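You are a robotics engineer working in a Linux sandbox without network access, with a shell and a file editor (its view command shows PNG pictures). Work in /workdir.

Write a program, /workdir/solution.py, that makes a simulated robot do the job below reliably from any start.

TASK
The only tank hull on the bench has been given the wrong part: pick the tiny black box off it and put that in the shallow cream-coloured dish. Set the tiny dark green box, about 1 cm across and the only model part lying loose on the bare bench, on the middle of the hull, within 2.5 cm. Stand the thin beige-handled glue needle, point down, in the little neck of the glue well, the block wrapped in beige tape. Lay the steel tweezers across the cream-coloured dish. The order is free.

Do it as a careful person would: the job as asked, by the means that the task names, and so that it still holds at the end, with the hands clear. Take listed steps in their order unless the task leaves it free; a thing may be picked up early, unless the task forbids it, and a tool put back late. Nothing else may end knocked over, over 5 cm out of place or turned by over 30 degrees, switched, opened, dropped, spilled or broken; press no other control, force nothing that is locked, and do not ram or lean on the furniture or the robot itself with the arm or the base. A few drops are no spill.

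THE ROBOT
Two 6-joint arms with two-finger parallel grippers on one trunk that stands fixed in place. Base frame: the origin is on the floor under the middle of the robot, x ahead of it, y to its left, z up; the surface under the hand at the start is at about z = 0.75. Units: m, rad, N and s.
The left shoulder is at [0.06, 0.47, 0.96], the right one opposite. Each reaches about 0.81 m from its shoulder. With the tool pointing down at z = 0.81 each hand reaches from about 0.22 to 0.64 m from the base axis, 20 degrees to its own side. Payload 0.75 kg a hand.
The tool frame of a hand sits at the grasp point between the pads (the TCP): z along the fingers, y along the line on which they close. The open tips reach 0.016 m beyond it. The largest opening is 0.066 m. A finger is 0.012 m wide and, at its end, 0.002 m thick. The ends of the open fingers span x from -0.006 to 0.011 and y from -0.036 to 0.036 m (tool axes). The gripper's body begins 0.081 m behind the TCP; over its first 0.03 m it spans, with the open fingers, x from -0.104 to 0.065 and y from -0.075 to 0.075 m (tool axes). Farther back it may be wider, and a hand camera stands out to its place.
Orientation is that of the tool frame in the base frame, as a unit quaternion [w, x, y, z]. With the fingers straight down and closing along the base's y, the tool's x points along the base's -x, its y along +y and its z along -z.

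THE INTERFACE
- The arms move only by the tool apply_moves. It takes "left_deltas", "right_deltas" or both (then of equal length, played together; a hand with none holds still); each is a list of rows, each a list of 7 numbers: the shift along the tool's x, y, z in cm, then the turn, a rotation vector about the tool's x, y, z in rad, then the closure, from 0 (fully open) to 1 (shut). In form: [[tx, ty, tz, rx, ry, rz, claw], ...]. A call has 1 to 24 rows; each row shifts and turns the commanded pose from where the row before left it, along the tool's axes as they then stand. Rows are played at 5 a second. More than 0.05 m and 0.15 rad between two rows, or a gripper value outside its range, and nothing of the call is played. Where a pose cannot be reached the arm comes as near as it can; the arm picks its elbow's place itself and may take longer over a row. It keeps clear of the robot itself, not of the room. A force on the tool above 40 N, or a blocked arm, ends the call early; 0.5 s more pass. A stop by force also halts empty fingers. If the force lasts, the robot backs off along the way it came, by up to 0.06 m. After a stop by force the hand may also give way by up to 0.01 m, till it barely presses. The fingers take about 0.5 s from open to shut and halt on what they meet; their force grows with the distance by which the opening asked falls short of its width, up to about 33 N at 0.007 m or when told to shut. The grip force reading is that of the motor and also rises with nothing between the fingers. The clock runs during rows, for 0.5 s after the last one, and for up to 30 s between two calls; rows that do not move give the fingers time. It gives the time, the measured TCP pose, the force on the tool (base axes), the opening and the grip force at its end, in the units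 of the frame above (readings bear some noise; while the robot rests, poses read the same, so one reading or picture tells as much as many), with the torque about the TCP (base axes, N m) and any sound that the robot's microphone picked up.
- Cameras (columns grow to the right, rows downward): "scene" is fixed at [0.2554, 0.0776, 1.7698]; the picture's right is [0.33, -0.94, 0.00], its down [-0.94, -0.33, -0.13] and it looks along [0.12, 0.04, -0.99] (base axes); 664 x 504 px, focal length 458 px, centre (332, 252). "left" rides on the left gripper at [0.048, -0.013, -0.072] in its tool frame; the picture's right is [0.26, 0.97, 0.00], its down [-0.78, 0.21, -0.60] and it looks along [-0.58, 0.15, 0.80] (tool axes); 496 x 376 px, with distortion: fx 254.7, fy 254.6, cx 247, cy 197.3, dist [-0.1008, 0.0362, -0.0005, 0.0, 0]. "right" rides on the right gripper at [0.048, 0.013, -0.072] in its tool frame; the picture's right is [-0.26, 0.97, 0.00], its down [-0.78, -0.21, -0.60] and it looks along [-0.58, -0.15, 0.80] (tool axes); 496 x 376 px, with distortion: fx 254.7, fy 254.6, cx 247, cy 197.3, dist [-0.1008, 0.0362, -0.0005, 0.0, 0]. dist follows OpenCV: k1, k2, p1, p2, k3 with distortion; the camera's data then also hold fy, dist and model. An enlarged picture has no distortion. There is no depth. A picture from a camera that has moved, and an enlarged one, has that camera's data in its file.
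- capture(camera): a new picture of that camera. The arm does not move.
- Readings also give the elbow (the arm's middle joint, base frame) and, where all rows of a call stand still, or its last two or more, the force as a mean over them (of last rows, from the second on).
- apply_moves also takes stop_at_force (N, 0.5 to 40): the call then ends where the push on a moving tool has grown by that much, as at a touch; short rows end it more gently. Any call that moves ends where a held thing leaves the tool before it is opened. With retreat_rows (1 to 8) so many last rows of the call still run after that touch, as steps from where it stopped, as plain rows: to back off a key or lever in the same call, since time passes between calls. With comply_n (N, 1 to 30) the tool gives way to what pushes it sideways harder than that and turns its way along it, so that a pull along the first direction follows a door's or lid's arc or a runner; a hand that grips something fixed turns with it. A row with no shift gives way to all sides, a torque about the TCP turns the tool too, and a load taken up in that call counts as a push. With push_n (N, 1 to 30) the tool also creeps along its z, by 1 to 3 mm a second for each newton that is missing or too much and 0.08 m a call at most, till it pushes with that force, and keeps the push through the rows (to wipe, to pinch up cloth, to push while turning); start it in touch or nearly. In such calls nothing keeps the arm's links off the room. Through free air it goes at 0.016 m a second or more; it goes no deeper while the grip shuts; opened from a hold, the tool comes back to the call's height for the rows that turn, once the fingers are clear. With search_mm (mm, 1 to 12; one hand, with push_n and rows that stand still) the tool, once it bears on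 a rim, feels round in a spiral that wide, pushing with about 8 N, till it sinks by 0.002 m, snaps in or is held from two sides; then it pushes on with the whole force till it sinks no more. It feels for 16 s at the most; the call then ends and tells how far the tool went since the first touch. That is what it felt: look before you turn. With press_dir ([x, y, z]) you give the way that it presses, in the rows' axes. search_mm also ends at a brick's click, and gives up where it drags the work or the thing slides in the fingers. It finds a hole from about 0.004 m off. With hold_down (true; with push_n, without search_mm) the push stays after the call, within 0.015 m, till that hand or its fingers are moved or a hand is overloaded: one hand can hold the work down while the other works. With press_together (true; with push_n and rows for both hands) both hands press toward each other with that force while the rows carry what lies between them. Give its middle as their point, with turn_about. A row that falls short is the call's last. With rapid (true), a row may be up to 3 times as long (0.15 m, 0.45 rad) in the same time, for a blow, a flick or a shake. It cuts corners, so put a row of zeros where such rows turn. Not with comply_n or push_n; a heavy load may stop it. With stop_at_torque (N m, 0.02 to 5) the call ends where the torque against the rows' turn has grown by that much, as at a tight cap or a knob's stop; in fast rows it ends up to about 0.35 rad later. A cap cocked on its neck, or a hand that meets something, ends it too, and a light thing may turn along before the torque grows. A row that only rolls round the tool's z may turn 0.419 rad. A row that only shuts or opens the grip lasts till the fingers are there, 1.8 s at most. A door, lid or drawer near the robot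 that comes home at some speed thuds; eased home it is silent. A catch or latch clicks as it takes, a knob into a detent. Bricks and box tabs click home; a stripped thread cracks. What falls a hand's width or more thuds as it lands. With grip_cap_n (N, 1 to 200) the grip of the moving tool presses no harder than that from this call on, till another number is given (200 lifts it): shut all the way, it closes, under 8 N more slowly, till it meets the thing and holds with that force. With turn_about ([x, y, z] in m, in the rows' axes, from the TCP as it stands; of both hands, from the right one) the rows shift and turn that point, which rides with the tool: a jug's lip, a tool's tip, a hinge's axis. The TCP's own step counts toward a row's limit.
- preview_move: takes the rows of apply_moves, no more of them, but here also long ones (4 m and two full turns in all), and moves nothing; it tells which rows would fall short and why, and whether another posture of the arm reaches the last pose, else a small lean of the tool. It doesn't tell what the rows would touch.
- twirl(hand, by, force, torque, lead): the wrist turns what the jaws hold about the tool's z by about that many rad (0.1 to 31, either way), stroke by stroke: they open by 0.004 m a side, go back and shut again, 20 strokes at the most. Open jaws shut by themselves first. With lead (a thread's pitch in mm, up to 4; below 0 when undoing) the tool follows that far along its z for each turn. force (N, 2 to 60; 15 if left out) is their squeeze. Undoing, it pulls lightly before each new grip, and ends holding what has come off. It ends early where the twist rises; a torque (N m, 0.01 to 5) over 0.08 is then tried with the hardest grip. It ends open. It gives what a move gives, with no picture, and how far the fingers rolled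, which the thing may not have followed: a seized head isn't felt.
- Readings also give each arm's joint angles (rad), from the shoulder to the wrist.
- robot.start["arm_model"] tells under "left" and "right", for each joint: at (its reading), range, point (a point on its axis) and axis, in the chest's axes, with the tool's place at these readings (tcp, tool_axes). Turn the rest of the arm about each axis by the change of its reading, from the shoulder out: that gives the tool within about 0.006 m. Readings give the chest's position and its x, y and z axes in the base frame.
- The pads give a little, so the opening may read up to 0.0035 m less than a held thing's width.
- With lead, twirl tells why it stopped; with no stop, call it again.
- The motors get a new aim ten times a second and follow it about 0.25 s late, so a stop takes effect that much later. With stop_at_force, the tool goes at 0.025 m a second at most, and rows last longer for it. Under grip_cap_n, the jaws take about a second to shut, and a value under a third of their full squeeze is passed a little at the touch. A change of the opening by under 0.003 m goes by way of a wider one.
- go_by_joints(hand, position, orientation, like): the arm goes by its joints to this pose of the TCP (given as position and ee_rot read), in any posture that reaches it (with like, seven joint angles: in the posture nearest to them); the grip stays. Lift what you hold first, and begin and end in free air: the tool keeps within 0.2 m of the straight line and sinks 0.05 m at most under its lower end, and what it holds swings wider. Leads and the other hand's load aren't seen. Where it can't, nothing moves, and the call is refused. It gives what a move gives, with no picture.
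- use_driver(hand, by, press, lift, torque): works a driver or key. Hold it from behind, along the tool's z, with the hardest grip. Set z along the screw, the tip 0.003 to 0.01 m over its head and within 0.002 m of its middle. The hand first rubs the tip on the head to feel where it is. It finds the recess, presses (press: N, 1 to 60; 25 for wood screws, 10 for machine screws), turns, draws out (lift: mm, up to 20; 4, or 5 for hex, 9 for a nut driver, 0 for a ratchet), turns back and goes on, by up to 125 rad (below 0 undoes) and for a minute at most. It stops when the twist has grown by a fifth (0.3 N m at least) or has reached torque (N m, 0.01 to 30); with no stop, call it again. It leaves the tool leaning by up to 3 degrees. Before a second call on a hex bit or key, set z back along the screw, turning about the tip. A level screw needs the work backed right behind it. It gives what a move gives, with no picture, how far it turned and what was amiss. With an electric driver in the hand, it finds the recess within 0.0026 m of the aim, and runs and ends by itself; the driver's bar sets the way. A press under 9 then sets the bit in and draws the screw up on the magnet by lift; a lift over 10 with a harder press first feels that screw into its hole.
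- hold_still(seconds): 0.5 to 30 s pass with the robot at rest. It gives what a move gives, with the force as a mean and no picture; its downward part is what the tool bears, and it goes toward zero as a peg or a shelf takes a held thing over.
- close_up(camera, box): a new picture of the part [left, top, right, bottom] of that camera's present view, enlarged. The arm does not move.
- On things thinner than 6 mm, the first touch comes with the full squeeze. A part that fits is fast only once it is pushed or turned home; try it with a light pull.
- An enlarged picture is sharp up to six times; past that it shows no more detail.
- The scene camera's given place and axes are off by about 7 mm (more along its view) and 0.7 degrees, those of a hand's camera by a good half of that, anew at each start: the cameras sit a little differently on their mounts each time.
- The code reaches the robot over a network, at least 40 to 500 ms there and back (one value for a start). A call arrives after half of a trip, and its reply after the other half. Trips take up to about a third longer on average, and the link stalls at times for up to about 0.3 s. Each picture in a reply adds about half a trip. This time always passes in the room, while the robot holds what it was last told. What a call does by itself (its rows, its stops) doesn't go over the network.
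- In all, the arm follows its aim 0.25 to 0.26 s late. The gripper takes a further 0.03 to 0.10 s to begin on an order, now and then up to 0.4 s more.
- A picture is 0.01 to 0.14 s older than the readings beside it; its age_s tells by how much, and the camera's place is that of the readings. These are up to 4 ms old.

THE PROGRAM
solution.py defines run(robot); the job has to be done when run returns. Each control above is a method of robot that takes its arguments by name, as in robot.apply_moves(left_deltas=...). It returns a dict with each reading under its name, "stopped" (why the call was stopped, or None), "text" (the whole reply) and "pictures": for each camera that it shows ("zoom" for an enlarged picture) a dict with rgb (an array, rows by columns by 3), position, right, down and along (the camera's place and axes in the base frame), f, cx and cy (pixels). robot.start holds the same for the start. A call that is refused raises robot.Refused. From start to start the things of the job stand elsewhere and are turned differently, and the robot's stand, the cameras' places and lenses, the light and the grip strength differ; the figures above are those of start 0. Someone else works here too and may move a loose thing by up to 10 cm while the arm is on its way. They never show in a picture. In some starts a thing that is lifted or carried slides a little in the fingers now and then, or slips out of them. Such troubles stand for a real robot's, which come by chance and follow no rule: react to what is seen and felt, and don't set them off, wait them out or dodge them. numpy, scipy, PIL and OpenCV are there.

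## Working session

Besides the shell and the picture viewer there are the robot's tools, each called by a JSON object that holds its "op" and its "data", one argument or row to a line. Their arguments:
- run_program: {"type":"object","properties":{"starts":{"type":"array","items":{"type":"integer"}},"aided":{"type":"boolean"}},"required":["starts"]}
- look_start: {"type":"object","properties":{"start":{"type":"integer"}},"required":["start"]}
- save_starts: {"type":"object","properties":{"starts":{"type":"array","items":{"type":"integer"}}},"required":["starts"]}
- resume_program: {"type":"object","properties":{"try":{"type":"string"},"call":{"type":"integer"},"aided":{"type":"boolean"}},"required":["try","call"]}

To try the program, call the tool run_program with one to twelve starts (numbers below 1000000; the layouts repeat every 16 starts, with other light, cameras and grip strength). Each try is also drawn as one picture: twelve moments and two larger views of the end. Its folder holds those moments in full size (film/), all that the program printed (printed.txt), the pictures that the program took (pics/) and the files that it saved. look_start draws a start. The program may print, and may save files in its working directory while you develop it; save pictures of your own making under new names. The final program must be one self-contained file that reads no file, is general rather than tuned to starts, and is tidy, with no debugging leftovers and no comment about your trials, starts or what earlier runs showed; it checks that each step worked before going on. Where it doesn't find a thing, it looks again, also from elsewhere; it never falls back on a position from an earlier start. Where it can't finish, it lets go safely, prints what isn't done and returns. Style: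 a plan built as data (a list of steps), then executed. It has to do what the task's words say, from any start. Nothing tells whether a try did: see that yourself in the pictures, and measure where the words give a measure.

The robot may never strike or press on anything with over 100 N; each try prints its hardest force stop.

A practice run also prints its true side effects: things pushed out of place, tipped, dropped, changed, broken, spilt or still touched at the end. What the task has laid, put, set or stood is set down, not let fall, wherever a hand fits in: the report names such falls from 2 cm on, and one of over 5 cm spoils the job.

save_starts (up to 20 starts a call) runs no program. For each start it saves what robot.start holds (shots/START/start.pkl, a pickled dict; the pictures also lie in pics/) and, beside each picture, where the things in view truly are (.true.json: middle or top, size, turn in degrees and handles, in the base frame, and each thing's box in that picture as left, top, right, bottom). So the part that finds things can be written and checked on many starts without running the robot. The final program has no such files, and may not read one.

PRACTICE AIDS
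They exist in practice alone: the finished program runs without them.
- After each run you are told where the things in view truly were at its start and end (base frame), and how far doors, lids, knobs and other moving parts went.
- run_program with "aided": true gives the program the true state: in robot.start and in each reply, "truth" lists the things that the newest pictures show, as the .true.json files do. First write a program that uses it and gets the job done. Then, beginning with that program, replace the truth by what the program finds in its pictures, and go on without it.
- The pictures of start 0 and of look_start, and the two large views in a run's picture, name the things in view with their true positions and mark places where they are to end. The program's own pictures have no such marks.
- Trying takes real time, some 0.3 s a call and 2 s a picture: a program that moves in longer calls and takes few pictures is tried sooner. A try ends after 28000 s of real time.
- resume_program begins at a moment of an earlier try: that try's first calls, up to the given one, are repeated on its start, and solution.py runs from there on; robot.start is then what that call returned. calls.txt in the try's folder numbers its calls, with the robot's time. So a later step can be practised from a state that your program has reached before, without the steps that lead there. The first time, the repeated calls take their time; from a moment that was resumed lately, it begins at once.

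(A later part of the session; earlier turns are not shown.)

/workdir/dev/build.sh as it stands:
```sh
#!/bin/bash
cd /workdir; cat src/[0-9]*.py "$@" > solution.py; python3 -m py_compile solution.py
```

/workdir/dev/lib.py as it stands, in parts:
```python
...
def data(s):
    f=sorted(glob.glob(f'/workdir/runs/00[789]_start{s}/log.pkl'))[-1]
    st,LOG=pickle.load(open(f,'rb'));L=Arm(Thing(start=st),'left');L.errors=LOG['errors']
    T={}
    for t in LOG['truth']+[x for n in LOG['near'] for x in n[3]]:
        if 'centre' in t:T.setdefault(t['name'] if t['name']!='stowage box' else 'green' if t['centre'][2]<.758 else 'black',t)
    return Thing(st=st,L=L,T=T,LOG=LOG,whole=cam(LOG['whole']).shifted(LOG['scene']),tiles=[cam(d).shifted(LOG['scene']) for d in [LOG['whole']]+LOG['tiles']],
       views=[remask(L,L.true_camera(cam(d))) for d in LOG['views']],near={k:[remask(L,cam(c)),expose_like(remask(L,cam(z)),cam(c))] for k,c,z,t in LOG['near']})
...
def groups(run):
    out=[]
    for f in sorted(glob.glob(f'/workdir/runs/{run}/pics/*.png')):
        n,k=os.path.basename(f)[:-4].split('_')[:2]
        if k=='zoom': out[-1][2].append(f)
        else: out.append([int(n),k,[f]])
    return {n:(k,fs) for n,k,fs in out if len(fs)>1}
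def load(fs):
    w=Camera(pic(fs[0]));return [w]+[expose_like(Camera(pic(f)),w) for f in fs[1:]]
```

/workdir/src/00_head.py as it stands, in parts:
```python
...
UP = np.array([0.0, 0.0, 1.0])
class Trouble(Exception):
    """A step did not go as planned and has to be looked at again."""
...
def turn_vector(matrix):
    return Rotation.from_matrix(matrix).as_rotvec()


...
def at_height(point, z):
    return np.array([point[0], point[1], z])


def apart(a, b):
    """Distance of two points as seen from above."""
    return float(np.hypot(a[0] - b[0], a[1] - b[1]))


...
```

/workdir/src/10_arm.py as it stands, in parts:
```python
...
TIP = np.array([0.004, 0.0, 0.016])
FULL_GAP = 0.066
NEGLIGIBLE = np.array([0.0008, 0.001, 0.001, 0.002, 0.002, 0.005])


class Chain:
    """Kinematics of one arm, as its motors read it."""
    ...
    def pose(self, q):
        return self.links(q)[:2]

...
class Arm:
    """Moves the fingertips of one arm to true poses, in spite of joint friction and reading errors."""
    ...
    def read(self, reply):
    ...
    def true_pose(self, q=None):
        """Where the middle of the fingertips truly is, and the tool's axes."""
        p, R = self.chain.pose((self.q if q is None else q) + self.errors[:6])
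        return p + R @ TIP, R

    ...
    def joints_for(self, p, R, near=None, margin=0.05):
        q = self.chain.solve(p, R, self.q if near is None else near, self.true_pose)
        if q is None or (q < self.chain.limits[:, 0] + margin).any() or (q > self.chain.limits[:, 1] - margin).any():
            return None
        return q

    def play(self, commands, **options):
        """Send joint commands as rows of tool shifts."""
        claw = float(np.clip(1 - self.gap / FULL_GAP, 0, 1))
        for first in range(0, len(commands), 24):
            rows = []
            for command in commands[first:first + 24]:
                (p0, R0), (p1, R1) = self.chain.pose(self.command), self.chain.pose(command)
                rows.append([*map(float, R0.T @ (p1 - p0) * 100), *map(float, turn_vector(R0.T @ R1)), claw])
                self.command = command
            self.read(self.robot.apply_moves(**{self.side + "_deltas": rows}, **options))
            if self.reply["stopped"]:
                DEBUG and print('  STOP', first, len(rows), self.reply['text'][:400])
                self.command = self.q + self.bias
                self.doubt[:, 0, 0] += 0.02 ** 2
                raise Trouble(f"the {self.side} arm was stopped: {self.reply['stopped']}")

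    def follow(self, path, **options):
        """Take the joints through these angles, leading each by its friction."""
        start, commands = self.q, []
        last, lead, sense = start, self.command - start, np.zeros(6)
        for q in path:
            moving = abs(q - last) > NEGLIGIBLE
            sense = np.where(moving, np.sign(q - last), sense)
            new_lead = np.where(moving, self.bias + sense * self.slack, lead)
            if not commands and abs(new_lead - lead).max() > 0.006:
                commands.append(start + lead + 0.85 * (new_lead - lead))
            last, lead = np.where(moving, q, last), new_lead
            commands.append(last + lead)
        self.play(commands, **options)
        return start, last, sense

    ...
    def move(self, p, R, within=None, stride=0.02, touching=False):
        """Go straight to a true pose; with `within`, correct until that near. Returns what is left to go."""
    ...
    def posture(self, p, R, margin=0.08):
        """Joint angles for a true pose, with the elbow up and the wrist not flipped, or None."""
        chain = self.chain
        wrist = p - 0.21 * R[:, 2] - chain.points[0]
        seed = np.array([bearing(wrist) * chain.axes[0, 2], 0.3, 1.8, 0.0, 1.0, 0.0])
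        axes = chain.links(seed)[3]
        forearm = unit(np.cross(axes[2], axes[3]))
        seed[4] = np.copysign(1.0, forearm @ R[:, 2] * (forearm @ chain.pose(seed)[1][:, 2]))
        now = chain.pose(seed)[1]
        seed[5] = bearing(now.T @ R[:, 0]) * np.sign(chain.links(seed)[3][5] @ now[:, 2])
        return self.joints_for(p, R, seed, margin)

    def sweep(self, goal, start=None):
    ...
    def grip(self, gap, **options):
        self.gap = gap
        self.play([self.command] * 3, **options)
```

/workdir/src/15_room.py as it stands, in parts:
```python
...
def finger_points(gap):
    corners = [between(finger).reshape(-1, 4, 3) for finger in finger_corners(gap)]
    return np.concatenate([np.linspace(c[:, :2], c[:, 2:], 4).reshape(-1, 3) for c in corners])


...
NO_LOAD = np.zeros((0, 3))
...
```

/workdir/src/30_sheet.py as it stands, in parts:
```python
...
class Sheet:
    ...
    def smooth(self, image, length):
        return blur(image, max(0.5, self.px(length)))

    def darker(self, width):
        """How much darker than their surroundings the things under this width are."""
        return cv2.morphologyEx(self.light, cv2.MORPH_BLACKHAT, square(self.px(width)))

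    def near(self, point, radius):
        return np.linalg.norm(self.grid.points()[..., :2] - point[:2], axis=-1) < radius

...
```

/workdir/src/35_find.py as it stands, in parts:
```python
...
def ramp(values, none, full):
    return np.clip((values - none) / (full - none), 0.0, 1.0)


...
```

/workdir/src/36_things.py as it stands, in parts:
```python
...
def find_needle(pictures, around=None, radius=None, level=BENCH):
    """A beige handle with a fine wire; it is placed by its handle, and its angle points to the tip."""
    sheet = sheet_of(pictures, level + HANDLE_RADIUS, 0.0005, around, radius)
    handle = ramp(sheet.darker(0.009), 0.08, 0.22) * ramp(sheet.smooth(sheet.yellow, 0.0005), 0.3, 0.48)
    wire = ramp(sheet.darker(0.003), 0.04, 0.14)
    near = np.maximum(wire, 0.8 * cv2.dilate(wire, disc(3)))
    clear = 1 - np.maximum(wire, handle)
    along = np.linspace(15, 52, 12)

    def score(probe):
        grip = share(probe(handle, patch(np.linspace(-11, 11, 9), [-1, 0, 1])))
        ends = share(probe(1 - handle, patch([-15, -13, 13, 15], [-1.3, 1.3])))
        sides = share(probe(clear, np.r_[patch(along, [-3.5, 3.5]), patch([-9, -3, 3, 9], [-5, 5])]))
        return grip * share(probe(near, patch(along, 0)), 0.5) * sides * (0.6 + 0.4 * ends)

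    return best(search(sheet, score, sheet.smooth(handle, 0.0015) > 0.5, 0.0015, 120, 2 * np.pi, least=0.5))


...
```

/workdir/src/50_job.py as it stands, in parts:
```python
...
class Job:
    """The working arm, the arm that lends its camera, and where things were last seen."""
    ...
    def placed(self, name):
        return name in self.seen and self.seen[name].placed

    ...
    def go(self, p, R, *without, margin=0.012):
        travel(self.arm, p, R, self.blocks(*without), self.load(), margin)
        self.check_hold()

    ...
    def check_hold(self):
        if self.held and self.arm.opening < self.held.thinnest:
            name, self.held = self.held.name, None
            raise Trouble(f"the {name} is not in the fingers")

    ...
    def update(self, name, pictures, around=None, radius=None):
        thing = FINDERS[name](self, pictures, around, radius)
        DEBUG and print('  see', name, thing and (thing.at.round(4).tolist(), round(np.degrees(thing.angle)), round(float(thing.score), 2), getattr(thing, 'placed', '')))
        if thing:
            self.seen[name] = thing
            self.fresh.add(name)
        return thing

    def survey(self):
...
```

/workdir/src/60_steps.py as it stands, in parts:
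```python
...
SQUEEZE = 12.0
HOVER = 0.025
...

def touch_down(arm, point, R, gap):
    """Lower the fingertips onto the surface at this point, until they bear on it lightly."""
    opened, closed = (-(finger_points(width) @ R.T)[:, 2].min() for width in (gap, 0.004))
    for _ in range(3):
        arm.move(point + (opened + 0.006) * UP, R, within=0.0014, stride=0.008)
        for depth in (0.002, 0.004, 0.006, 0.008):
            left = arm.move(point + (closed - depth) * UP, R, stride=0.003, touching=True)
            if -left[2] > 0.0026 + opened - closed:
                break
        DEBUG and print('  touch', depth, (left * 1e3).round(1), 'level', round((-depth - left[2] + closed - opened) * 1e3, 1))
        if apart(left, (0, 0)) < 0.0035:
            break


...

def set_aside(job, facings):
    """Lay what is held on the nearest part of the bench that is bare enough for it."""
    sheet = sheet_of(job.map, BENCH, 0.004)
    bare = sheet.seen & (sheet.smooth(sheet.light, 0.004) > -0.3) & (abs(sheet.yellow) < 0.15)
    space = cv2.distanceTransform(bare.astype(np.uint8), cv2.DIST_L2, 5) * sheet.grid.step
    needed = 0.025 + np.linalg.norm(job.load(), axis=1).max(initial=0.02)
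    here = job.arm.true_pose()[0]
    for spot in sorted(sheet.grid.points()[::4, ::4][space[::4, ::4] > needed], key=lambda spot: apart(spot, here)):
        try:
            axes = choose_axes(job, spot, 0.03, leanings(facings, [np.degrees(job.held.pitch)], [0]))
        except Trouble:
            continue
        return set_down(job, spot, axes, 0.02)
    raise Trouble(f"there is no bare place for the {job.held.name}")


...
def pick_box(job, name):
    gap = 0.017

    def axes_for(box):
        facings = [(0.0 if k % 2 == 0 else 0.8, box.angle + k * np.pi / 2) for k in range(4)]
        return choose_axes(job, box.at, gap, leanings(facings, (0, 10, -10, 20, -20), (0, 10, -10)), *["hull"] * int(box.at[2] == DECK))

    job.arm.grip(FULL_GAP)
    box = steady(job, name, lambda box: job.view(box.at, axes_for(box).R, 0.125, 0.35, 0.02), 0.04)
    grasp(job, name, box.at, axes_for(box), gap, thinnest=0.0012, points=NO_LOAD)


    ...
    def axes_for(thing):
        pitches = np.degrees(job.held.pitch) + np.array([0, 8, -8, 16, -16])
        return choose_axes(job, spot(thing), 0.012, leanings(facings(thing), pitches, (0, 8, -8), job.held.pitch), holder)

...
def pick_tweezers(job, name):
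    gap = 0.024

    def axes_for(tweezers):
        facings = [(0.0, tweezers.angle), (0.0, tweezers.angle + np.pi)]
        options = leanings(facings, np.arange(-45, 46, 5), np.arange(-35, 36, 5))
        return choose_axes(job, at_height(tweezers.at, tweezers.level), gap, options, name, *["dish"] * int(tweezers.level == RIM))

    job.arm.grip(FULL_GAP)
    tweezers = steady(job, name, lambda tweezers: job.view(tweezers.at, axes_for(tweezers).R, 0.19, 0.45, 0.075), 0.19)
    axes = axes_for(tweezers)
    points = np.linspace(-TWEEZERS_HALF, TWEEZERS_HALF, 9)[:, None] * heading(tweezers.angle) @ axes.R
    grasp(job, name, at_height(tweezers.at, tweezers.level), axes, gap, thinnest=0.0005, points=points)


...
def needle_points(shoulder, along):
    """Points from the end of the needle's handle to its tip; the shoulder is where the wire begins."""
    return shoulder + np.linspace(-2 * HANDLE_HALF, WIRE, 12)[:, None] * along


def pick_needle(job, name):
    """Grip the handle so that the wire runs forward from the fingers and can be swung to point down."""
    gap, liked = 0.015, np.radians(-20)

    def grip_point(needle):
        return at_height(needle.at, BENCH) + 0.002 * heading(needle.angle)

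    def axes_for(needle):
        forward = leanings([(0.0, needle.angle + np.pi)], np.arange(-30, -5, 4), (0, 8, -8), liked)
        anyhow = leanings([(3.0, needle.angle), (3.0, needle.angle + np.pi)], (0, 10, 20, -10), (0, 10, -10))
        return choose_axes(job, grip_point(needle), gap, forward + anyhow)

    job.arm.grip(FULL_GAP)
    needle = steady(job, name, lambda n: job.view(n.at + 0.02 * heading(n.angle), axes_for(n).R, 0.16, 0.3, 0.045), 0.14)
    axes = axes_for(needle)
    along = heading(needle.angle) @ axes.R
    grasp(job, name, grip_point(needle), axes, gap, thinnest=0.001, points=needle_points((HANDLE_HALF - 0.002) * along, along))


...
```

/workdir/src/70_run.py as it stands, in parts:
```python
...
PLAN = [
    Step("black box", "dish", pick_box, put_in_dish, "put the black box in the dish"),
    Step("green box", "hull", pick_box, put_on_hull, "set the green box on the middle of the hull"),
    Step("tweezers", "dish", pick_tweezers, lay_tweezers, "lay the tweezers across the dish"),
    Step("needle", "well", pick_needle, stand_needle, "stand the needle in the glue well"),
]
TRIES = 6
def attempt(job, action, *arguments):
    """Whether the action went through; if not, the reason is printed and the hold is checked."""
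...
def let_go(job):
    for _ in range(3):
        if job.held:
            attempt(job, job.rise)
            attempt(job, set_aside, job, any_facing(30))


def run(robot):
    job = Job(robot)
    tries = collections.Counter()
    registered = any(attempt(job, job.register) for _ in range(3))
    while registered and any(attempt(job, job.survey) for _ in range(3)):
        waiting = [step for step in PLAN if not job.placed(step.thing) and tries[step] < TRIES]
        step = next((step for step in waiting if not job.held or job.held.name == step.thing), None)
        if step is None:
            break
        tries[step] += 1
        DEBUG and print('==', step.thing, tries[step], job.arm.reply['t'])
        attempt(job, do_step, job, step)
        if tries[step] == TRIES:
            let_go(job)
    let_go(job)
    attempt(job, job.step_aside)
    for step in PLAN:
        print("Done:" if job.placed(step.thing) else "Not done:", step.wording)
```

View /workdir/v/t.png

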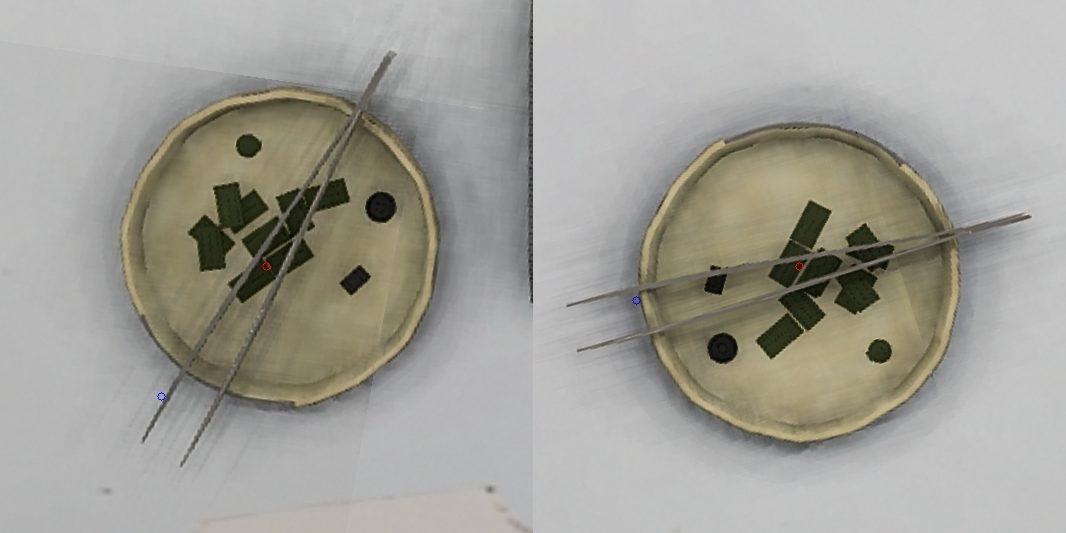

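```bash
cd /workdir; export OMP_NUM_THREADS=1; python3 - <<'E'
def sub(f,a,b):
    s=open(f).read(); assert s.count(a)==1,(f,a,s.count(a)); open(f,'w').write(s.replace(a,b))
f='src/10_arm.py';s=open(f).read()
i=s.index('    def play(');j=s.index('    def follow(')
s=s[:i]+'''    def rows(self, start, goal):
        """Rows that lead from one joint command to another, each with the command it ends on."""
        (p0, R0), (p1, R1) = self.chain.pose(start), self.chain.pose(goal)
        shift, swing = R0.T @ (p1 - p0), turn_vector(R0.T @ R1)
        if np.linalg.norm(shift) > 0.048 or np.linalg.norm(swing) > 0.145:
            return self.rows(start, (start + goal) / 2) + self.rows((start + goal) / 2, goal)
        return [([*map(float, 100 * shift), *map(float, swing), float(np.clip(1 - self.gap / FULL_GAP, 0, 1))], goal)]

    def by_rows(self, commands, **options):
        steps = [step for pair in zip([self.command, *commands], commands) for step in self.rows(*pair)]
        for first in range(0, len(steps), 24):
            rows, reached = zip(*steps[first:first + 24])
            self.read(self.robot.apply_moves(**{self.side + "_deltas": list(rows)}, **options))
            self.command = reached[-1]
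            self.check_played()

    def by_joints(self, command):
        p, R = self.chain.pose(command)
        self.read(self.robot.go_by_joints(hand=self.side, position=p.tolist(), like=np.insert(command, 2, 0.0).tolist(),
                                          orientation=np.roll(Rotation.from_matrix(R).as_quat(), 1).tolist()))
        self.command = command

    def check_played(self):
        """After a call that ended early, give the arm a known command again."""
        reason = self.reply["stopped"] or ("out of reach" in self.reply["text"] and "out of reach")
        if reason:
            DEBUG and print('  STOP', [l for l in self.reply['text'].split('\\n') if not l.startswith(('right_', 'chest'))])
            self.command = self.q
            with contextlib.suppress(self.robot.Refused):
                self.by_joints(self.q + self.bias)
            self.doubt[:, 0, 0] += 0.005 ** 2
            raise Trouble(f"the {self.side} arm was stopped: {reason}")

    def play(self, commands):
        """Send joint commands. Rows cannot take the wrist through straight, so that stretch goes by the joints."""
        bends = np.array([command[4] for command in [self.command, *commands]])
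        straight = np.minimum(bends[:-1] * np.sign(bends[1:]), abs(bends[1:])) < STRAIGHT
        for is_straight, stretch in itertools.groupby(zip(straight, commands), key=lambda pair: pair[0]):
            stretch = [command for _, command in stretch]
            if is_straight:
                self.by_joints(stretch[-1])
                self.check_played()
            else:
                self.by_rows(stretch)

'''+s[j:]
open(f,'w').write(s)
sub(f,'def follow(self, path, **options):','def follow(self, path):')
sub(f,'self.play(commands, **options)','self.play(commands)')
sub(f,'FULL_GAP = 0.066\n','FULL_GAP = 0.066\nSTRAIGHT = 0.15\n')
sub(f,'''        return self.joints_for(p, R, seed, margin)
''','''        q = self.joints_for(p, R, seed, margin)
        return q if q is not None and abs(q[4]) > 2 * STRAIGHT else None
''')
sub(f,'''        self.play([self.command] * 3, **options)
''','''        self.by_rows([self.command] * 3, **options)

    def ease(self):
        """Take the pressure off the fingertips: lead the shoulder upward until it just begins to follow."""
        start, height = self.q, None
        DEBUG and (log := [self.true_pose()[0][2]])
        for short in np.arange(0.008, -0.008, -0.0015):
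            self.by_rows([start + self.bias + np.eye(6)[1] * (short - self.slack[1])] * 2)
            height = self.true_pose()[0][2] if height is None else height
            DEBUG and log.append(self.true_pose()[0][2])
            if self.true_pose()[0][2] > height + 0.0002:
                break
        DEBUG and print('  ease', ((np.array(log[1:]) - log[0]) * 1e3).round(2).tolist(), self.slack[1].round(4), self.reply['left_force'])
''')
f='src/60_steps.py';s=open(f).read()
i=s.index('def touch_down(');j=s.index('def set_aside(')
s=s[:i]+'''def fingers_drop(arm, R):
    """How far the lower fingertip hangs below the middle of the two."""
    return -(finger_points(arm.opening) @ R.T)[:, 2].min()


def bear_on(arm, point, R):
    """Lower the fingertips until the surface at this point stops them; returns how far aside they have come."""
    for depth in (0.002, 0.004, 0.006, 0.008):
        left = arm.move(point + (fingers_drop(arm, R) - depth) * UP, R, stride=0.003, touching=True)
        if -left[2] > 0.0026:
            break
    DEBUG and print('  touch', depth, (left * 1e3).round(1), 'level', round((-depth - left[2]) * 1e3, 1), arm.reply['left_force'])
    return apart(left, (0, 0))


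def touch_down(arm, point, R):
    """Bring the fingertips to rest on the surface at this point, without pressure."""
    for _ in range(3):
        arm.move(point + (fingers_drop(arm, R) + 0.006) * UP, R, within=0.0014, stride=0.008)
        if bear_on(arm, point, R) < 0.0035:
            break
    arm.ease()


def lift(job, height):
    p, R = job.arm.true_pose()
    job.arm.move(p + height * UP, R, stride=0.008)
    job.check_hold()


def grasp(job, name, point, axes, gaps, points):
    """Come down with the first of three openings, close in to the second and squeeze with the third."""
    arm, (wide, narrow, tight) = job.arm, gaps
    arm.grip(wide)
    job.go(point + HOVER * UP, axes.R, name, margin=0.006)
    touch_down(arm, point, axes.R)
    arm.grip(narrow)
    if abs(axes.roll) > 0.05:
        bear_on(arm, at_height(arm.true_pose()[0], point[2]), axes.R)
        arm.ease()
    DEBUG and (before := arm.true_pose()[0])
    arm.grip(tight, grip_cap_n=SQUEEZE)
    DEBUG and print('  gap', arm.opening, arm.reply['left_grasp_force'], arm.reply['left_force'], ((arm.true_pose()[0] - before) * 1e3).round(1))
    job.held = Thing(name=name, pitch=axes.pitch, points=points, thinnest=tight + 0.0006)
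    del job.seen[name]
    lift(job, HOVER)
    DEBUG and print('  gap', arm.opening, arm.reply['left_grasp_force'])


def set_down(job, point, axes, wider):
    job.go(point + HOVER * UP, axes.R, margin=0.006)
    touch_down(job.arm, point, axes.R)
    job.check_hold()
    DEBUG and print('  gap', job.arm.opening)
    job.held = None
    job.arm.grip(job.arm.opening + wider)
    lift(job, HOVER)
    job.arm.grip(FULL_GAP)


'''+s[j:]
open(f,'w').write(s)
sub(f,'''    gap = 0.017

''','''    gaps = 0.017, 0.0095, 0.0018

''')
sub(f,'box.at, gap, leanings','box.at, gaps[0], leanings')
sub(f,'axes_for(box), gap, thinnest=0.0012, points=NO_LOAD)','axes_for(box), gaps, NO_LOAD)')
sub(f,'    gap = 0.024\n','    gaps = 0.024, 0.011, 0.0006\n')
sub(f,'tweezers.level), gap, options','tweezers.level), gaps[0], options')
sub(f,'axes, gap, thinnest=0.0005, points=points)','axes, gaps, points)')
sub(f,'gap, liked = 0.015, np.radians(-20)','gaps, liked = (0.015, 0.008, 0.0008), np.radians(-20)')
sub(f,'grip_point(needle), gap, forward','grip_point(needle), gaps[0], forward')
sub(f,'axes, gap, thinnest=0.001, points=needle_points(','axes, gaps, needle_points(')
f='src/36_things.py'
sub(f,'''    handle = ramp(sheet.darker(0.009), 0.08, 0.22) * ramp(sheet.smooth(sheet.yellow, 0.0005), 0.3, 0.48)
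''','''    beige = ramp(sheet.smooth(sheet.yellow, 0.0005), 0.3, 0.48) * ramp(sheet.smooth(sheet.red, 0.0005), -0.02, 0.04)
    handle = beige * ramp(sheet.darker(0.009), 0.08, 0.22)
''')
f='src/70_run.py';s=open(f).read()
i=s.index('def run(')
s=s[:i]+'''def work(job):
    """Look over the bench and take up the first step that is not done, until none is left to try."""
    tries = collections.Counter()
    while any(attempt(job, job.survey) for _ in range(3)):
        waiting = [step for step in PLAN if not job.placed(step.thing) and tries[step] < TRIES]
        step = next((step for step in waiting if not job.held or job.held.name == step.thing), None)
        if step is None:
            break
        tries[step] += 1
        DEBUG and print('==', step.thing, tries[step], job.arm.reply['t'])
        attempt(job, do_step, job, step)
        if tries[step] == TRIES:
            let_go(job)
    let_go(job)


def run(robot):
    job = Job(robot)
    if any(attempt(job, job.register) for _ in range(3)):
        work(job)
    attempt(job, job.step_aside)
    for step in PLAN:
        print("Done:" if job.placed(step.thing) else "Not done:", step.wording)
'''
open(f,'w').write(s)
E
cat > dev/dbg.py <<'E'
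DEBUG = 1
STATE = None
_run = run
def run(robot):
    import builtins, sys, time, traceback, pickle, base64
    out = open('full.txt', 'w'); real = builtins.print; t0 = time.time()
    def pr(*a, **k):
        real(*a, file=out, flush=True)
        if str(a[0]).startswith(('Trouble', 'Not done')): real(*a)
    globals()['print'] = pr
    class Proxy:
        n = 0; wall = collections.Counter()
        def __getattr__(self, k):
            f = getattr(robot, k)
            if k in ('start', 'Refused'): return f
            def call(**kw):
                t = time.time(); Proxy.n += 1
                try: return f(**kw)
                finally: Proxy.wall[k] += round(time.time() - t, 1)
            return call
    proxy = Proxy(); survey = Job.survey
    def saving(job):
        arms = [{k: (v if k != 'reply' else {'t': 0}) for k, v in a.__dict__.items() if k not in ('robot', 'chain')} for a in (job.arm, job.helper)]
        rest = {k: v for k, v in job.__dict__.items() if k not in ('robot', 'arm', 'helper', 'map')}
        pickle.dump((arms, rest), open(f'state_{Proxy.n}.pkl', 'wb')); pr('-- call', Proxy.n)
        survey(job)
    Job.survey = saving
    try:
        if STATE:
            arms, rest = pickle.loads(base64.b64decode(STATE))
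            job = Job.__new__(Job); job.__dict__.update(rest); job.robot = proxy; job.map = []
            job.arm, job.helper = Arm.__new__(Arm), Arm.__new__(Arm)
            for a, d in zip((job.arm, job.helper), arms):
                a.__dict__.update(d); a.robot = proxy; a.chain = Chain(robot.start, a.side)
            work(job); attempt(job, job.step_aside); pr('Trouble? no; placed', [job.placed(s.thing) for s in PLAN])
        else: _run(proxy)
    except Exception: pr('Trouble CRASH', traceback.format_exc()[-700:])
    pr('real s', round(time.time() - t0), 'cpu', round(time.process_time()), {k: round(v) for k, v in Proxy.wall.items()}, Proxy.n)
E
cat > dev/res.sh <<'E'
#!/bin/bash
# dev/res.sh RUN CALL : build a solution that goes on from a saved state
cd /workdir; echo "STATE = '$(base64 -w0 runs/$1/state_$2.pkl)'" > /tmp/state.py; dev/build.sh dev/dbg.py /tmp/state.py
E
chmod +x dev/res.sh; dev/build.sh dev/dbg.py; cat > /tmp/b.py <<'E'
import sys;sys.path.insert(0,'/workdir/dev')
from lib import *
for run in ('012_start2','012_start8','012_start0'):
    G=groups(run);sc=[n for n in G if G[n][0]=='scene']
    for k in (sc[1],sc[-1]):
        n=find_needle(load(G[k][1]));print(run,k,n and (n.at,round(n.score,2)))
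for s in range(16):
    d=data(s);n=find_needle(d.tiles);k=[k for k in d.near if 'needle' in k]
    m=k and n and find_needle(d.near[k[0]],n.at,0.14)
    print(s,n and round(n.score,2),m and round(m.score,2),end=' | ')
E
python3 /tmp/b.py
```

```text
012_start2 58 (array([0.33, 0.11, 0.75]), 0.91)
012_start2 267 (array([0.39, 0.05, 0.75]), 0.52)
012_start8 63 (array([0.31, 0.11, 0.75]), 0.92)
012_start8 308 (array([ 0.33, -0.02,  0.75]), 0.55)
012_start0 63 (array([0.32, 0.1 , 0.75]), 0.94)
012_start0 186 (array([0.32, 0.1 , 0.75]), 0.94)
0 0.93 0.97 | 1 0.93 [] | 2 0.94 [] | 3 0.95 [] | 4 0.95 0.99 | 5 0.96 0.98 | 6 0.97 0.99 | 7 0.94 0.98 | 8 0.93 [] | 9 0.93 [] | 10 0.96 0.97 | 11 0.92 [] | 12 0.99 [] | 13 0.91 0.99 | 14 0.93 1.0 | 15 0.95 0.99 | 
```

```bash
cd /workdir; python3 - <<'E'
def sub(f,a,b):
    s=open(f).read(); assert s.count(a)==1,(f,a,s.count(a)); open(f,'w').write(s.replace(a,b))
sub('src/36_things.py','0.0015, 120, 2 * np.pi, least=0.5))','0.0015, 120, 2 * np.pi, least=0.8 if around is None else 0.65))')
E
dev/build.sh dev/dbg.py
```

```text
(no output)
```

{"op": "run_program", "data": {
  "starts": [13,0,5,10]
}}

```text
start 13: the program ran to its end; ended at 451 s after 253 calls; force stops 0; side effects: none; picture: runs/018_start13/film.png
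truly, at the start (base frame, m): glue needle middle [0.32, 0.136, 0.752], turned 0.0 degrees; taped glue well middle [0.327, 0.0, 0.769], turned -90.0 degrees; stowage box middle [0.43, 0.17, 0.765], turned -90.0 degrees; dish flaps top [0.475, 0.38, 0.751], turned 21.0 degrees; stowage box middle [0.408, 0.292, 0.751], turned 131.0 degrees; glue-stained reject hull middle [0.43, 0.17, 0.759], turned 0.0 degrees; steel tweezers middle [0.631, 0.09, 0.754], turned -39.0 degrees; taped flap dish middle [0.475, 0.38, 0.756], turned 21.0 degrees; lid middle [0.474, -0.002, 0.868], turned 70.0 degrees; lid middle [0.5, 0.05, 0.878], turned -134.0 degrees; glue bottle middle [0.474, -0.002, 0.811], turned 70.0 degrees; mud flap middle [0.458, 0.384, 0.754], turned 119.0 degrees; mud flap middle [0.454, 0.373, 0.754], turned -59.0 degrees; hatch cover middle [0.383, -0.066, 0.752], turned -90.0 degrees; glue remover bottle middle [0.5, 0.05, 0.816], turned -134.0 degrees; hatch cover middle [0.387, -0.082, 0.755], turned 110.0 degrees
truly, at the end (base frame, m): glue needle middle [0.323, 0.008, 0.788], turned 22.0 degrees; taped glue well middle [0.327, 0.0, 0.769], turned -90.0 degrees; dish flaps top [0.475, 0.38, 0.751], turned 20.0 degrees; stowage box middle [0.432, 0.168, 0.765], turned 90.0 degrees; glue-stained reject hull middle [0.431, 0.169, 0.759], turned 0.0 degrees; steel tweezers middle [0.479, 0.376, 0.767], turned 15.0 degrees; taped flap dish middle [0.475, 0.38, 0.756], turned 20.0 degrees; counting scale middle [0.31, -0.68, 0.759], turned -87.0 degrees; reject bin middle [0.555, -0.47, 0.813], turned -90.0 degrees; counting scale tare button middle [0.227, -0.739, 0.769], slid to -0.0 (shut 0.0, open 0.002); hatch dish middle [0.286, -0.22, 0.757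], turned -90.0 degrees; masking tape middle [0.605, -0.32, 0.762], turned -90.0 degrees; plate dish middle [0.33, -0.133, 0.757], turned -90.0 degrees
truly, parts that move: dial turns from 0 (shut) to 355 (open) degrees: 0 at the start, 0 to 0 on the way, 0 at the end; tweezer arm turns from 0 (shut) to 6 (open) degrees: -0 at the start, -0 to 6.1 on the way, -0 at the end; counting scale tare button slides from 0 (shut) to 2 (open) mm: -0 at the start, -0 to -0 on the way, -0 at the end

start 0: the program ran to its end; ended at 380 s after 240 calls; force stops 0; side effects: none; picture: runs/018_start0/film.png
truly, at the start (base frame, m): glue needle middle [0.32, 0.136, 0.752], turned 0.0 degrees; taped glue well middle [0.327, 0.0, 0.769], turned -90.0 degrees; stowage box middle [0.43, 0.17, 0.765], turned -90.0 degrees; dish flaps top [0.495, 0.288, 0.751], turned 132.0 degrees; stowage box middle [0.388, 0.277, 0.751], turned -45.0 degrees; glue-stained reject hull middle [0.43, 0.17, 0.759], turned 0.0 degrees; steel tweezers middle [0.668, 0.197, 0.754], turned 152.0 degrees; taped flap dish middle [0.495, 0.288, 0.756], turned 132.0 degrees; lid middle [0.474, -0.002, 0.868], turned 70.0 degrees; lid middle [0.5, 0.05, 0.878], turned -134.0 degrees; glue bottle middle [0.474, -0.002, 0.811], turned 70.0 degrees; glue remover bottle middle [0.5, 0.05, 0.816], turned -134.0 degrees; hatch cover middle [0.383, -0.066, 0.752], turned -90.0 degrees; hatch cover middle [0.395, -0.06, 0.752], turned -50.0 degrees; black dipping cap middle [0.274, 0.023, 0.754], turned -90.0 degrees; hatch cover middle [0.404, -0.069, 0.755], turned -20.0 degrees
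truly, at the end (base frame, m): glue needle middle [0.329, 0.008, 0.789], turned 68.0 degrees; taped glue well middle [0.327, 0.0, 0.769], turned -90.0 degrees; dish flaps top [0.497, 0.287, 0.751], turned 132.0 degrees; stowage box middle [0.43, 0.17, 0.765], turned -90.0 degrees; glue-stained reject hull middle [0.43, 0.17, 0.759], turned 0.0 degrees; steel tweezers middle [0.488, 0.289, 0.767], turned -179.0 degrees; taped flap dish middle [0.497, 0.287, 0.756], turned 132.0 degrees; counting scale middle [0.31, -0.68, 0.759], turned -87.0 degrees; reject bin middle [0.555, -0.47, 0.813], turned -90.0 degrees; counting scale tare button middle [0.227, -0.739, 0.769], slid to -0.0 (shut 0.0, open 0.002); hatch dish middle [0.286, -0.221, 0.757], turned -90.0 degrees; masking tape middle [0.605, -0.32, 0.762], turned -90.0 degrees; dial middle [0.59, 0.71, 0.798], turned to 0.0 degrees (shut 0.0, open 355.0); plate dish middle [0.33, -0.134, 0.757], turned -90.0 degrees
truly, parts that move: dial turns from 0 (shut) to 355 (open) degrees: 0 at the start, 0 to 0 on the way, 0 at the end; tweezer arm turns from 0 (shut) to 6 (open) degrees: -0 at the start, -0 to 6.1 on the way, -0 at the end; counting scale tare button slides from 0 (shut) to 2 (open) mm: -0 at the start, -0 to -0 on the way, -0 at the end

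start 5: the program ran to its end; ended at 423 s after 240 calls; force stops 0; side effects: none; picture: runs/018_start5/film.png
truly, at the start (base frame, m): glue needle middle [0.32, 0.136, 0.752], turned 0.0 degrees; taped glue well middle [0.327, 0.0, 0.769], turned -90.0 degrees; stowage box middle [0.43, 0.17, 0.765], turned -90.0 degrees; dish flaps top [0.557, 0.276, 0.751], turned 151.0 degrees; stowage box middle [0.288, 0.228, 0.751], turned 104.0 degrees; glue-stained reject hull middle [0.43, 0.17, 0.759], turned 0.0 degrees; steel tweezers middle [0.443, 0.113, 0.754], turned 175.0 degrees; taped flap dish middle [0.557, 0.276, 0.756], turned 151.0 degrees; lid middle [0.474, -0.002, 0.868], turned 70.0 degrees; black dipping cap middle [0.274, 0.023, 0.754], turned -90.0 degrees; lid middle [0.5, 0.05, 0.878], turned -134.0 degrees; hook dish middle [0.261, -0.063, 0.757], turned -90.0 degrees; hatch cover middle [0.383, -0.066, 0.752], turned -90.0 degrees; glue bottle middle [0.474, -0.002, 0.811], turned 70.0 degrees; hatch cover middle [0.395, -0.06, 0.752], turned -50.0 degrees; hatch cover middle [0.387, -0.082, 0.755], turned 110.0 degrees
truly, at the end (base frame, m): glue needle middle [0.329, 0.008, 0.788], turned 65.0 degrees; taped glue well middle [0.327, 0.0, 0.769], turned -90.0 degrees; dish flaps top [0.559, 0.275, 0.751], turned 151.0 degrees; stowage box middle [0.428, 0.168, 0.765], turned 91.0 degrees; glue-stained reject hull middle [0.431, 0.17, 0.759], turned 0.0 degrees; steel tweezers middle [0.571, 0.274, 0.767], turned 15.0 degrees; taped flap dish middle [0.559, 0.275, 0.756], turned 151.0 degrees; counting scale middle [0.31, -0.68, 0.759], turned -87.0 degrees; reject bin middle [0.555, -0.47, 0.813], turned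 -90.0 degrees; counting scale tare button middle [0.227, -0.739, 0.769], slid to -0.0 (shut 0.0, open 0.002); hatch dish middle [0.286, -0.221, 0.757], turned -90.0 degrees; masking tape middle [0.605, -0.32, 0.762], turned -90.0 degrees
truly, parts that move: tweezer arm turns from 0 (shut) to 6 (open) degrees: -0 at the start, -0 to 6.1 on the way, -0 at the end; dial turns from 0 (shut) to 355 (open) degrees: 0 at the start, 0 to 0 on the way, 0 at the end; counting scale tare button slides from 0 (shut) to 2 (open) mm: -0 at the start, -0 to -0 on the way, -0 at the end
Trouble: the needle is not in the fingers

start 10: the program ran to its end; ended at 685 s after 364 calls; force stops 0; side effects: none; picture: runs/018_start10/film.png
truly, at the start (base frame, m): glue needle middle [0.32, 0.136, 0.752], turned 0.0 degrees; taped glue well middle [0.327, 0.0, 0.769], turned -90.0 degrees; stowage box middle [0.43, 0.17, 0.765], turned -90.0 degrees; dish flaps top [0.443, 0.328, 0.751], turned -104.0 degrees; stowage box middle [0.296, 0.323, 0.751], turned 108.0 degrees; glue-stained reject hull middle [0.43, 0.17, 0.759], turned 0.0 degrees; steel tweezers middle [0.646, 0.214, 0.754], turned -144.0 degrees; taped flap dish middle [0.443, 0.328, 0.756], turned -104.0 degrees; lid middle [0.474, -0.002, 0.868], turned 70.0 degrees; lid middle [0.5, 0.05, 0.878], turned -134.0 degrees; glue bottle middle [0.474, -0.002, 0.811], turned 70.0 degrees; glue remover bottle middle [0.5, 0.05, 0.816], turned -134.0 degrees; hatch cover middle [0.383, -0.066, 0.752], turned -90.0 degrees; hatch cover middle [0.395, -0.06, 0.752], turned -50.0 degrees; hatch cover middle [0.404, -0.069, 0.755], turned -20.0 degrees; black dipping cap middle [0.274, 0.023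, 0.754], turned -90.0 degrees
truly, at the end (base frame, m): glue needle middle [0.33, 0.005, 0.788], turned 68.0 degrees; taped glue well middle [0.327, 0.0, 0.769], turned -90.0 degrees; dish flaps top [0.443, 0.328, 0.751], turned -104.0 degrees; stowage box middle [0.43, 0.17, 0.765], turned 90.0 degrees; glue-stained reject hull middle [0.432, 0.168, 0.759], turned 0.0 degrees; steel tweezers middle [0.671, 0.188, 0.754], turned -120.0 degrees; taped flap dish middle [0.443, 0.328, 0.756], turned -104.0 degrees; counting scale middle [0.31, -0.68, 0.759], turned -87.0 degrees; counting scale tare button middle [0.227, -0.739, 0.769], slid to -0.0 (shut 0.0, open 0.002); reject bin middle [0.555, -0.47, 0.813], turned -90.0 degrees; hatch dish middle [0.286, -0.221, 0.757], turned -90.0 degrees; masking tape middle [0.605, -0.32, 0.762], turned -90.0 degrees
truly, parts that move: dial turns from 0 (shut) to 355 (open) degrees: 0 at the start, 0 to 0 on the way, 0 at the end; tweezer arm turns from 0 (shut) to 6 (open) degrees: -0 at the start, -0 to 1.2 on the way, -0 at the end; drying fan vanes turns from 0 (shut) to 180 (open) degrees: 0 at the start, 0 to 0 on the way, 0 at the end; counting scale tare button slides from 0 (shut) to 2 (open) mm: -0 at the start, -0 to -0 on the way, -0 at the end
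Trouble: the tweezers is not in the fingers
Trouble: the tweezers is not in the fingers
Trouble: the tweezers is not in the fingers
Trouble: the tweezers is not in the fingers
Trouble: the tweezers is not in the fingers
Trouble: the tweezers is not in the fingers
Not done: lay the tweezers across the dish
```

```bash
cd /workdir; grep -v "  see " runs/018_start10/full.txt | cut -c1-170 | head -90; tail -1 runs/018_start{0,5,13}/full.txt
```

```text
cal 642 [ 0.5  0.3 -0.3 -1.5  0.   6.4]
cal 236 [-0.   0.4 -0.6  2.1 -1.9  1.5]
-- call 46
== black box 1 73.7
  axes [-90.   0.   0.] 0.05
  axes [-90.   0.   0.] 0.05
  touch 0.004 [-1.7  1.  -3.7] level -0.3 [8.1, -4.5, 14.9]
  ease [0.29, 0.79] 0.0148 [-6.6, 4.7, -1.2]
  gap 0.0044 14.1 [0.1, -1.0, 0.6] [ 0.2 -0.2  0.3]
  gap 0.0044 14.1
  axes [-15.   0.   0.] 0.0
  axes [-15.   0.   0.] 0.0
  touch 0.004 [-0.9 -0.1 -4. ] level -0.0 [2.2, -0.6, 13.6]
  ease [-0.01, 0.19] 0.0198 [11.4, -3.9, -7.3]
  gap 0.0044
-- call 86
== green box 1 160.7
  axes [-74.   0.   0.] 0.04
  axes [-72.   0.   0.] 0.04
  touch 0.004 [-1.2  0.5 -4.1] level 0.1 [-10.5, 7.4, 21.5]
  ease [0.2, 0.31, 0.31, 0.4] 0.0168 [4.6, -3.3, -6.9]
  gap 0.0041 13.5 [2.8, -1.7, -3.0] [0.2 0.2 0.2]
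  gap 0.0041 13.1
  axes [-90.   0.   0.] 0.05
  axes [-90.   0.   0.] 0.05
  touch 0.004 [-0.8  0.5 -4.2] level 0.2 [-7.4, 4.0, 11.2]
  ease [0.2, 0.4] 0.0168 [-0.3, 1.4, -3.1]
  gap 0.0041
-- call 127
== tweezers 1 232.5
  axes [397.   5. -15.] 0.52
  axes [396.   5. -15.] 0.52
  touch 0.002 [-0.8  1.1 -2.8] level 0.8 [-28.4, 12.0, 3.3]
  ease [2.61, 3.11] 0.0177 [-14.5, 4.2, -3.0]
  touch 0.002 [-2.7  2.9 -9.8] level 7.8 [-29.0, 10.4, 6.7]
  ease [0.2, 1.1] 0.0177 [-13.7, 5.2, -3.9]
  gap 0.0 0.0 [0.1, 0.1, -2.6] [0.5 0.5 0.6]
Trouble: the tweezers is not in the fingers
-- call 154
== tweezers 2 287.6
  axes [399.   5. -15.] 0.53
  axes [399.   0. -20.] 0.56
  touch 0.004 [-1.3  1.7 -3.1] level -0.9 [-3.5, 1.5, 6.9]
  ease [2.41, 3.31] 0.019 [-16.1, 4.5, -0.9]
  touch 0.002 [-3.1  2.7 -5.1] level 3.1 [-22.5, 8.3, 6.7]
  ease [3.3, 3.7] 0.019 [-15.6, 6.6, -2.8]
  gap 0.0002 0.7 [-0.5, 0.7, -2.3] [-0.1 -0.4  0.4]
Trouble: the tweezers is not in the fingers
-- call 184
== tweezers 3 345.6
  axes [405.   0. -20.] 0.57
  axes [405.   0. -20.] 0.57
  touch 0.004 [ 0.1  0.3 -3.2] level -0.8 [-21.6, 8.4, 7.3]
  ease [0.0, 0.2, 3.5] 0.0198 [-15.1, 5.1, -2.2]
  touch 0.002 [-2.   1.2 -5.1] level 3.1 [-25.5, 9.6, 8.3]
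  ease [0.01, 0.21] 0.0198 [22.1, -8.2, -4.1]
  gap 0.0002 2.4 [29.7, -10.1, -2.1] [-0.2 -0.4  2. ]
Trouble: the tweezers is not in the fingers
-- call 214
== tweezers 4 403.8
  axes [410.   5. -20.] 0.67
  axes [410.   5. -20.] 0.67
  touch 0.004 [-0.1 -0.3 -2.9] level -1.1 [-12.8, 7.5, 10.3]
  ease [2.91, 4.32] 0.0202 [-7.9, 2.9, -1.6]
  touch 0.002 [-2.2  1.3 -4.9] level 2.9 [-25.0, 10.4, 6.0]
  ease [4.61, 4.82] 0.0202 [-3.2, 1.3, -2.7]
  gap 0.0001 4.7 [14.1, -6.5, -1.3] [ 0.2 -0.2  0.2]
Trouble: the tweezers is not in the fingers
-- call 244
== tweezers 5 461.9
  axes [413.   0. -25.] 0.71
  axes [414.   0. -25.] 0.71
  touch 0.004 [-1.6  0.  -3.4] level -0.6 [-15.5, 5.0, 4.8]
  ease [0.3, 0.6] 0.0204 [-0.4, 0.0, -5.2]
  touch 0.002 [-1.4  1.8 -4.3] level 2.3 [-26.9, 10.9, 5.3]
  ease [1.31, 1.82] 0.0204 [-0.5, 1.9, -3.2]
  gap 0.0002 6.5 [-10.7, 3.8, -4.1] [ 1.  -0.6  2.4]
Trouble: the tweezers is not in the fingers
-- call 274
== tweezers 6 523.6
  axes [421.   0. -25.] 0.72
  axes [420.   0. -25.] 0.72
  touch 0.002 [-2.   0.3 -2.7] level 0.7 [3.1, -0.7, 4.2]
  ease [6.52, 6.94] 0.0204 [-15.6, 6.5, -1.8]
  touch 0.002 [-2.7  1.4 -6.6] level 4.6 [-27.9, 12.4, 6.7]
  ease [5.92, 6.23] 0.0204 [-8.7, 2.4, -2.4]
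  gap 0.0001 6.5 [4.8, -2.6, -1.8] [0.2 0.1 0.4]
Trouble: the tweezers is not in the fingers
-- call 301
== needle 1 583.1tail: option used in invalid context -- 1
```

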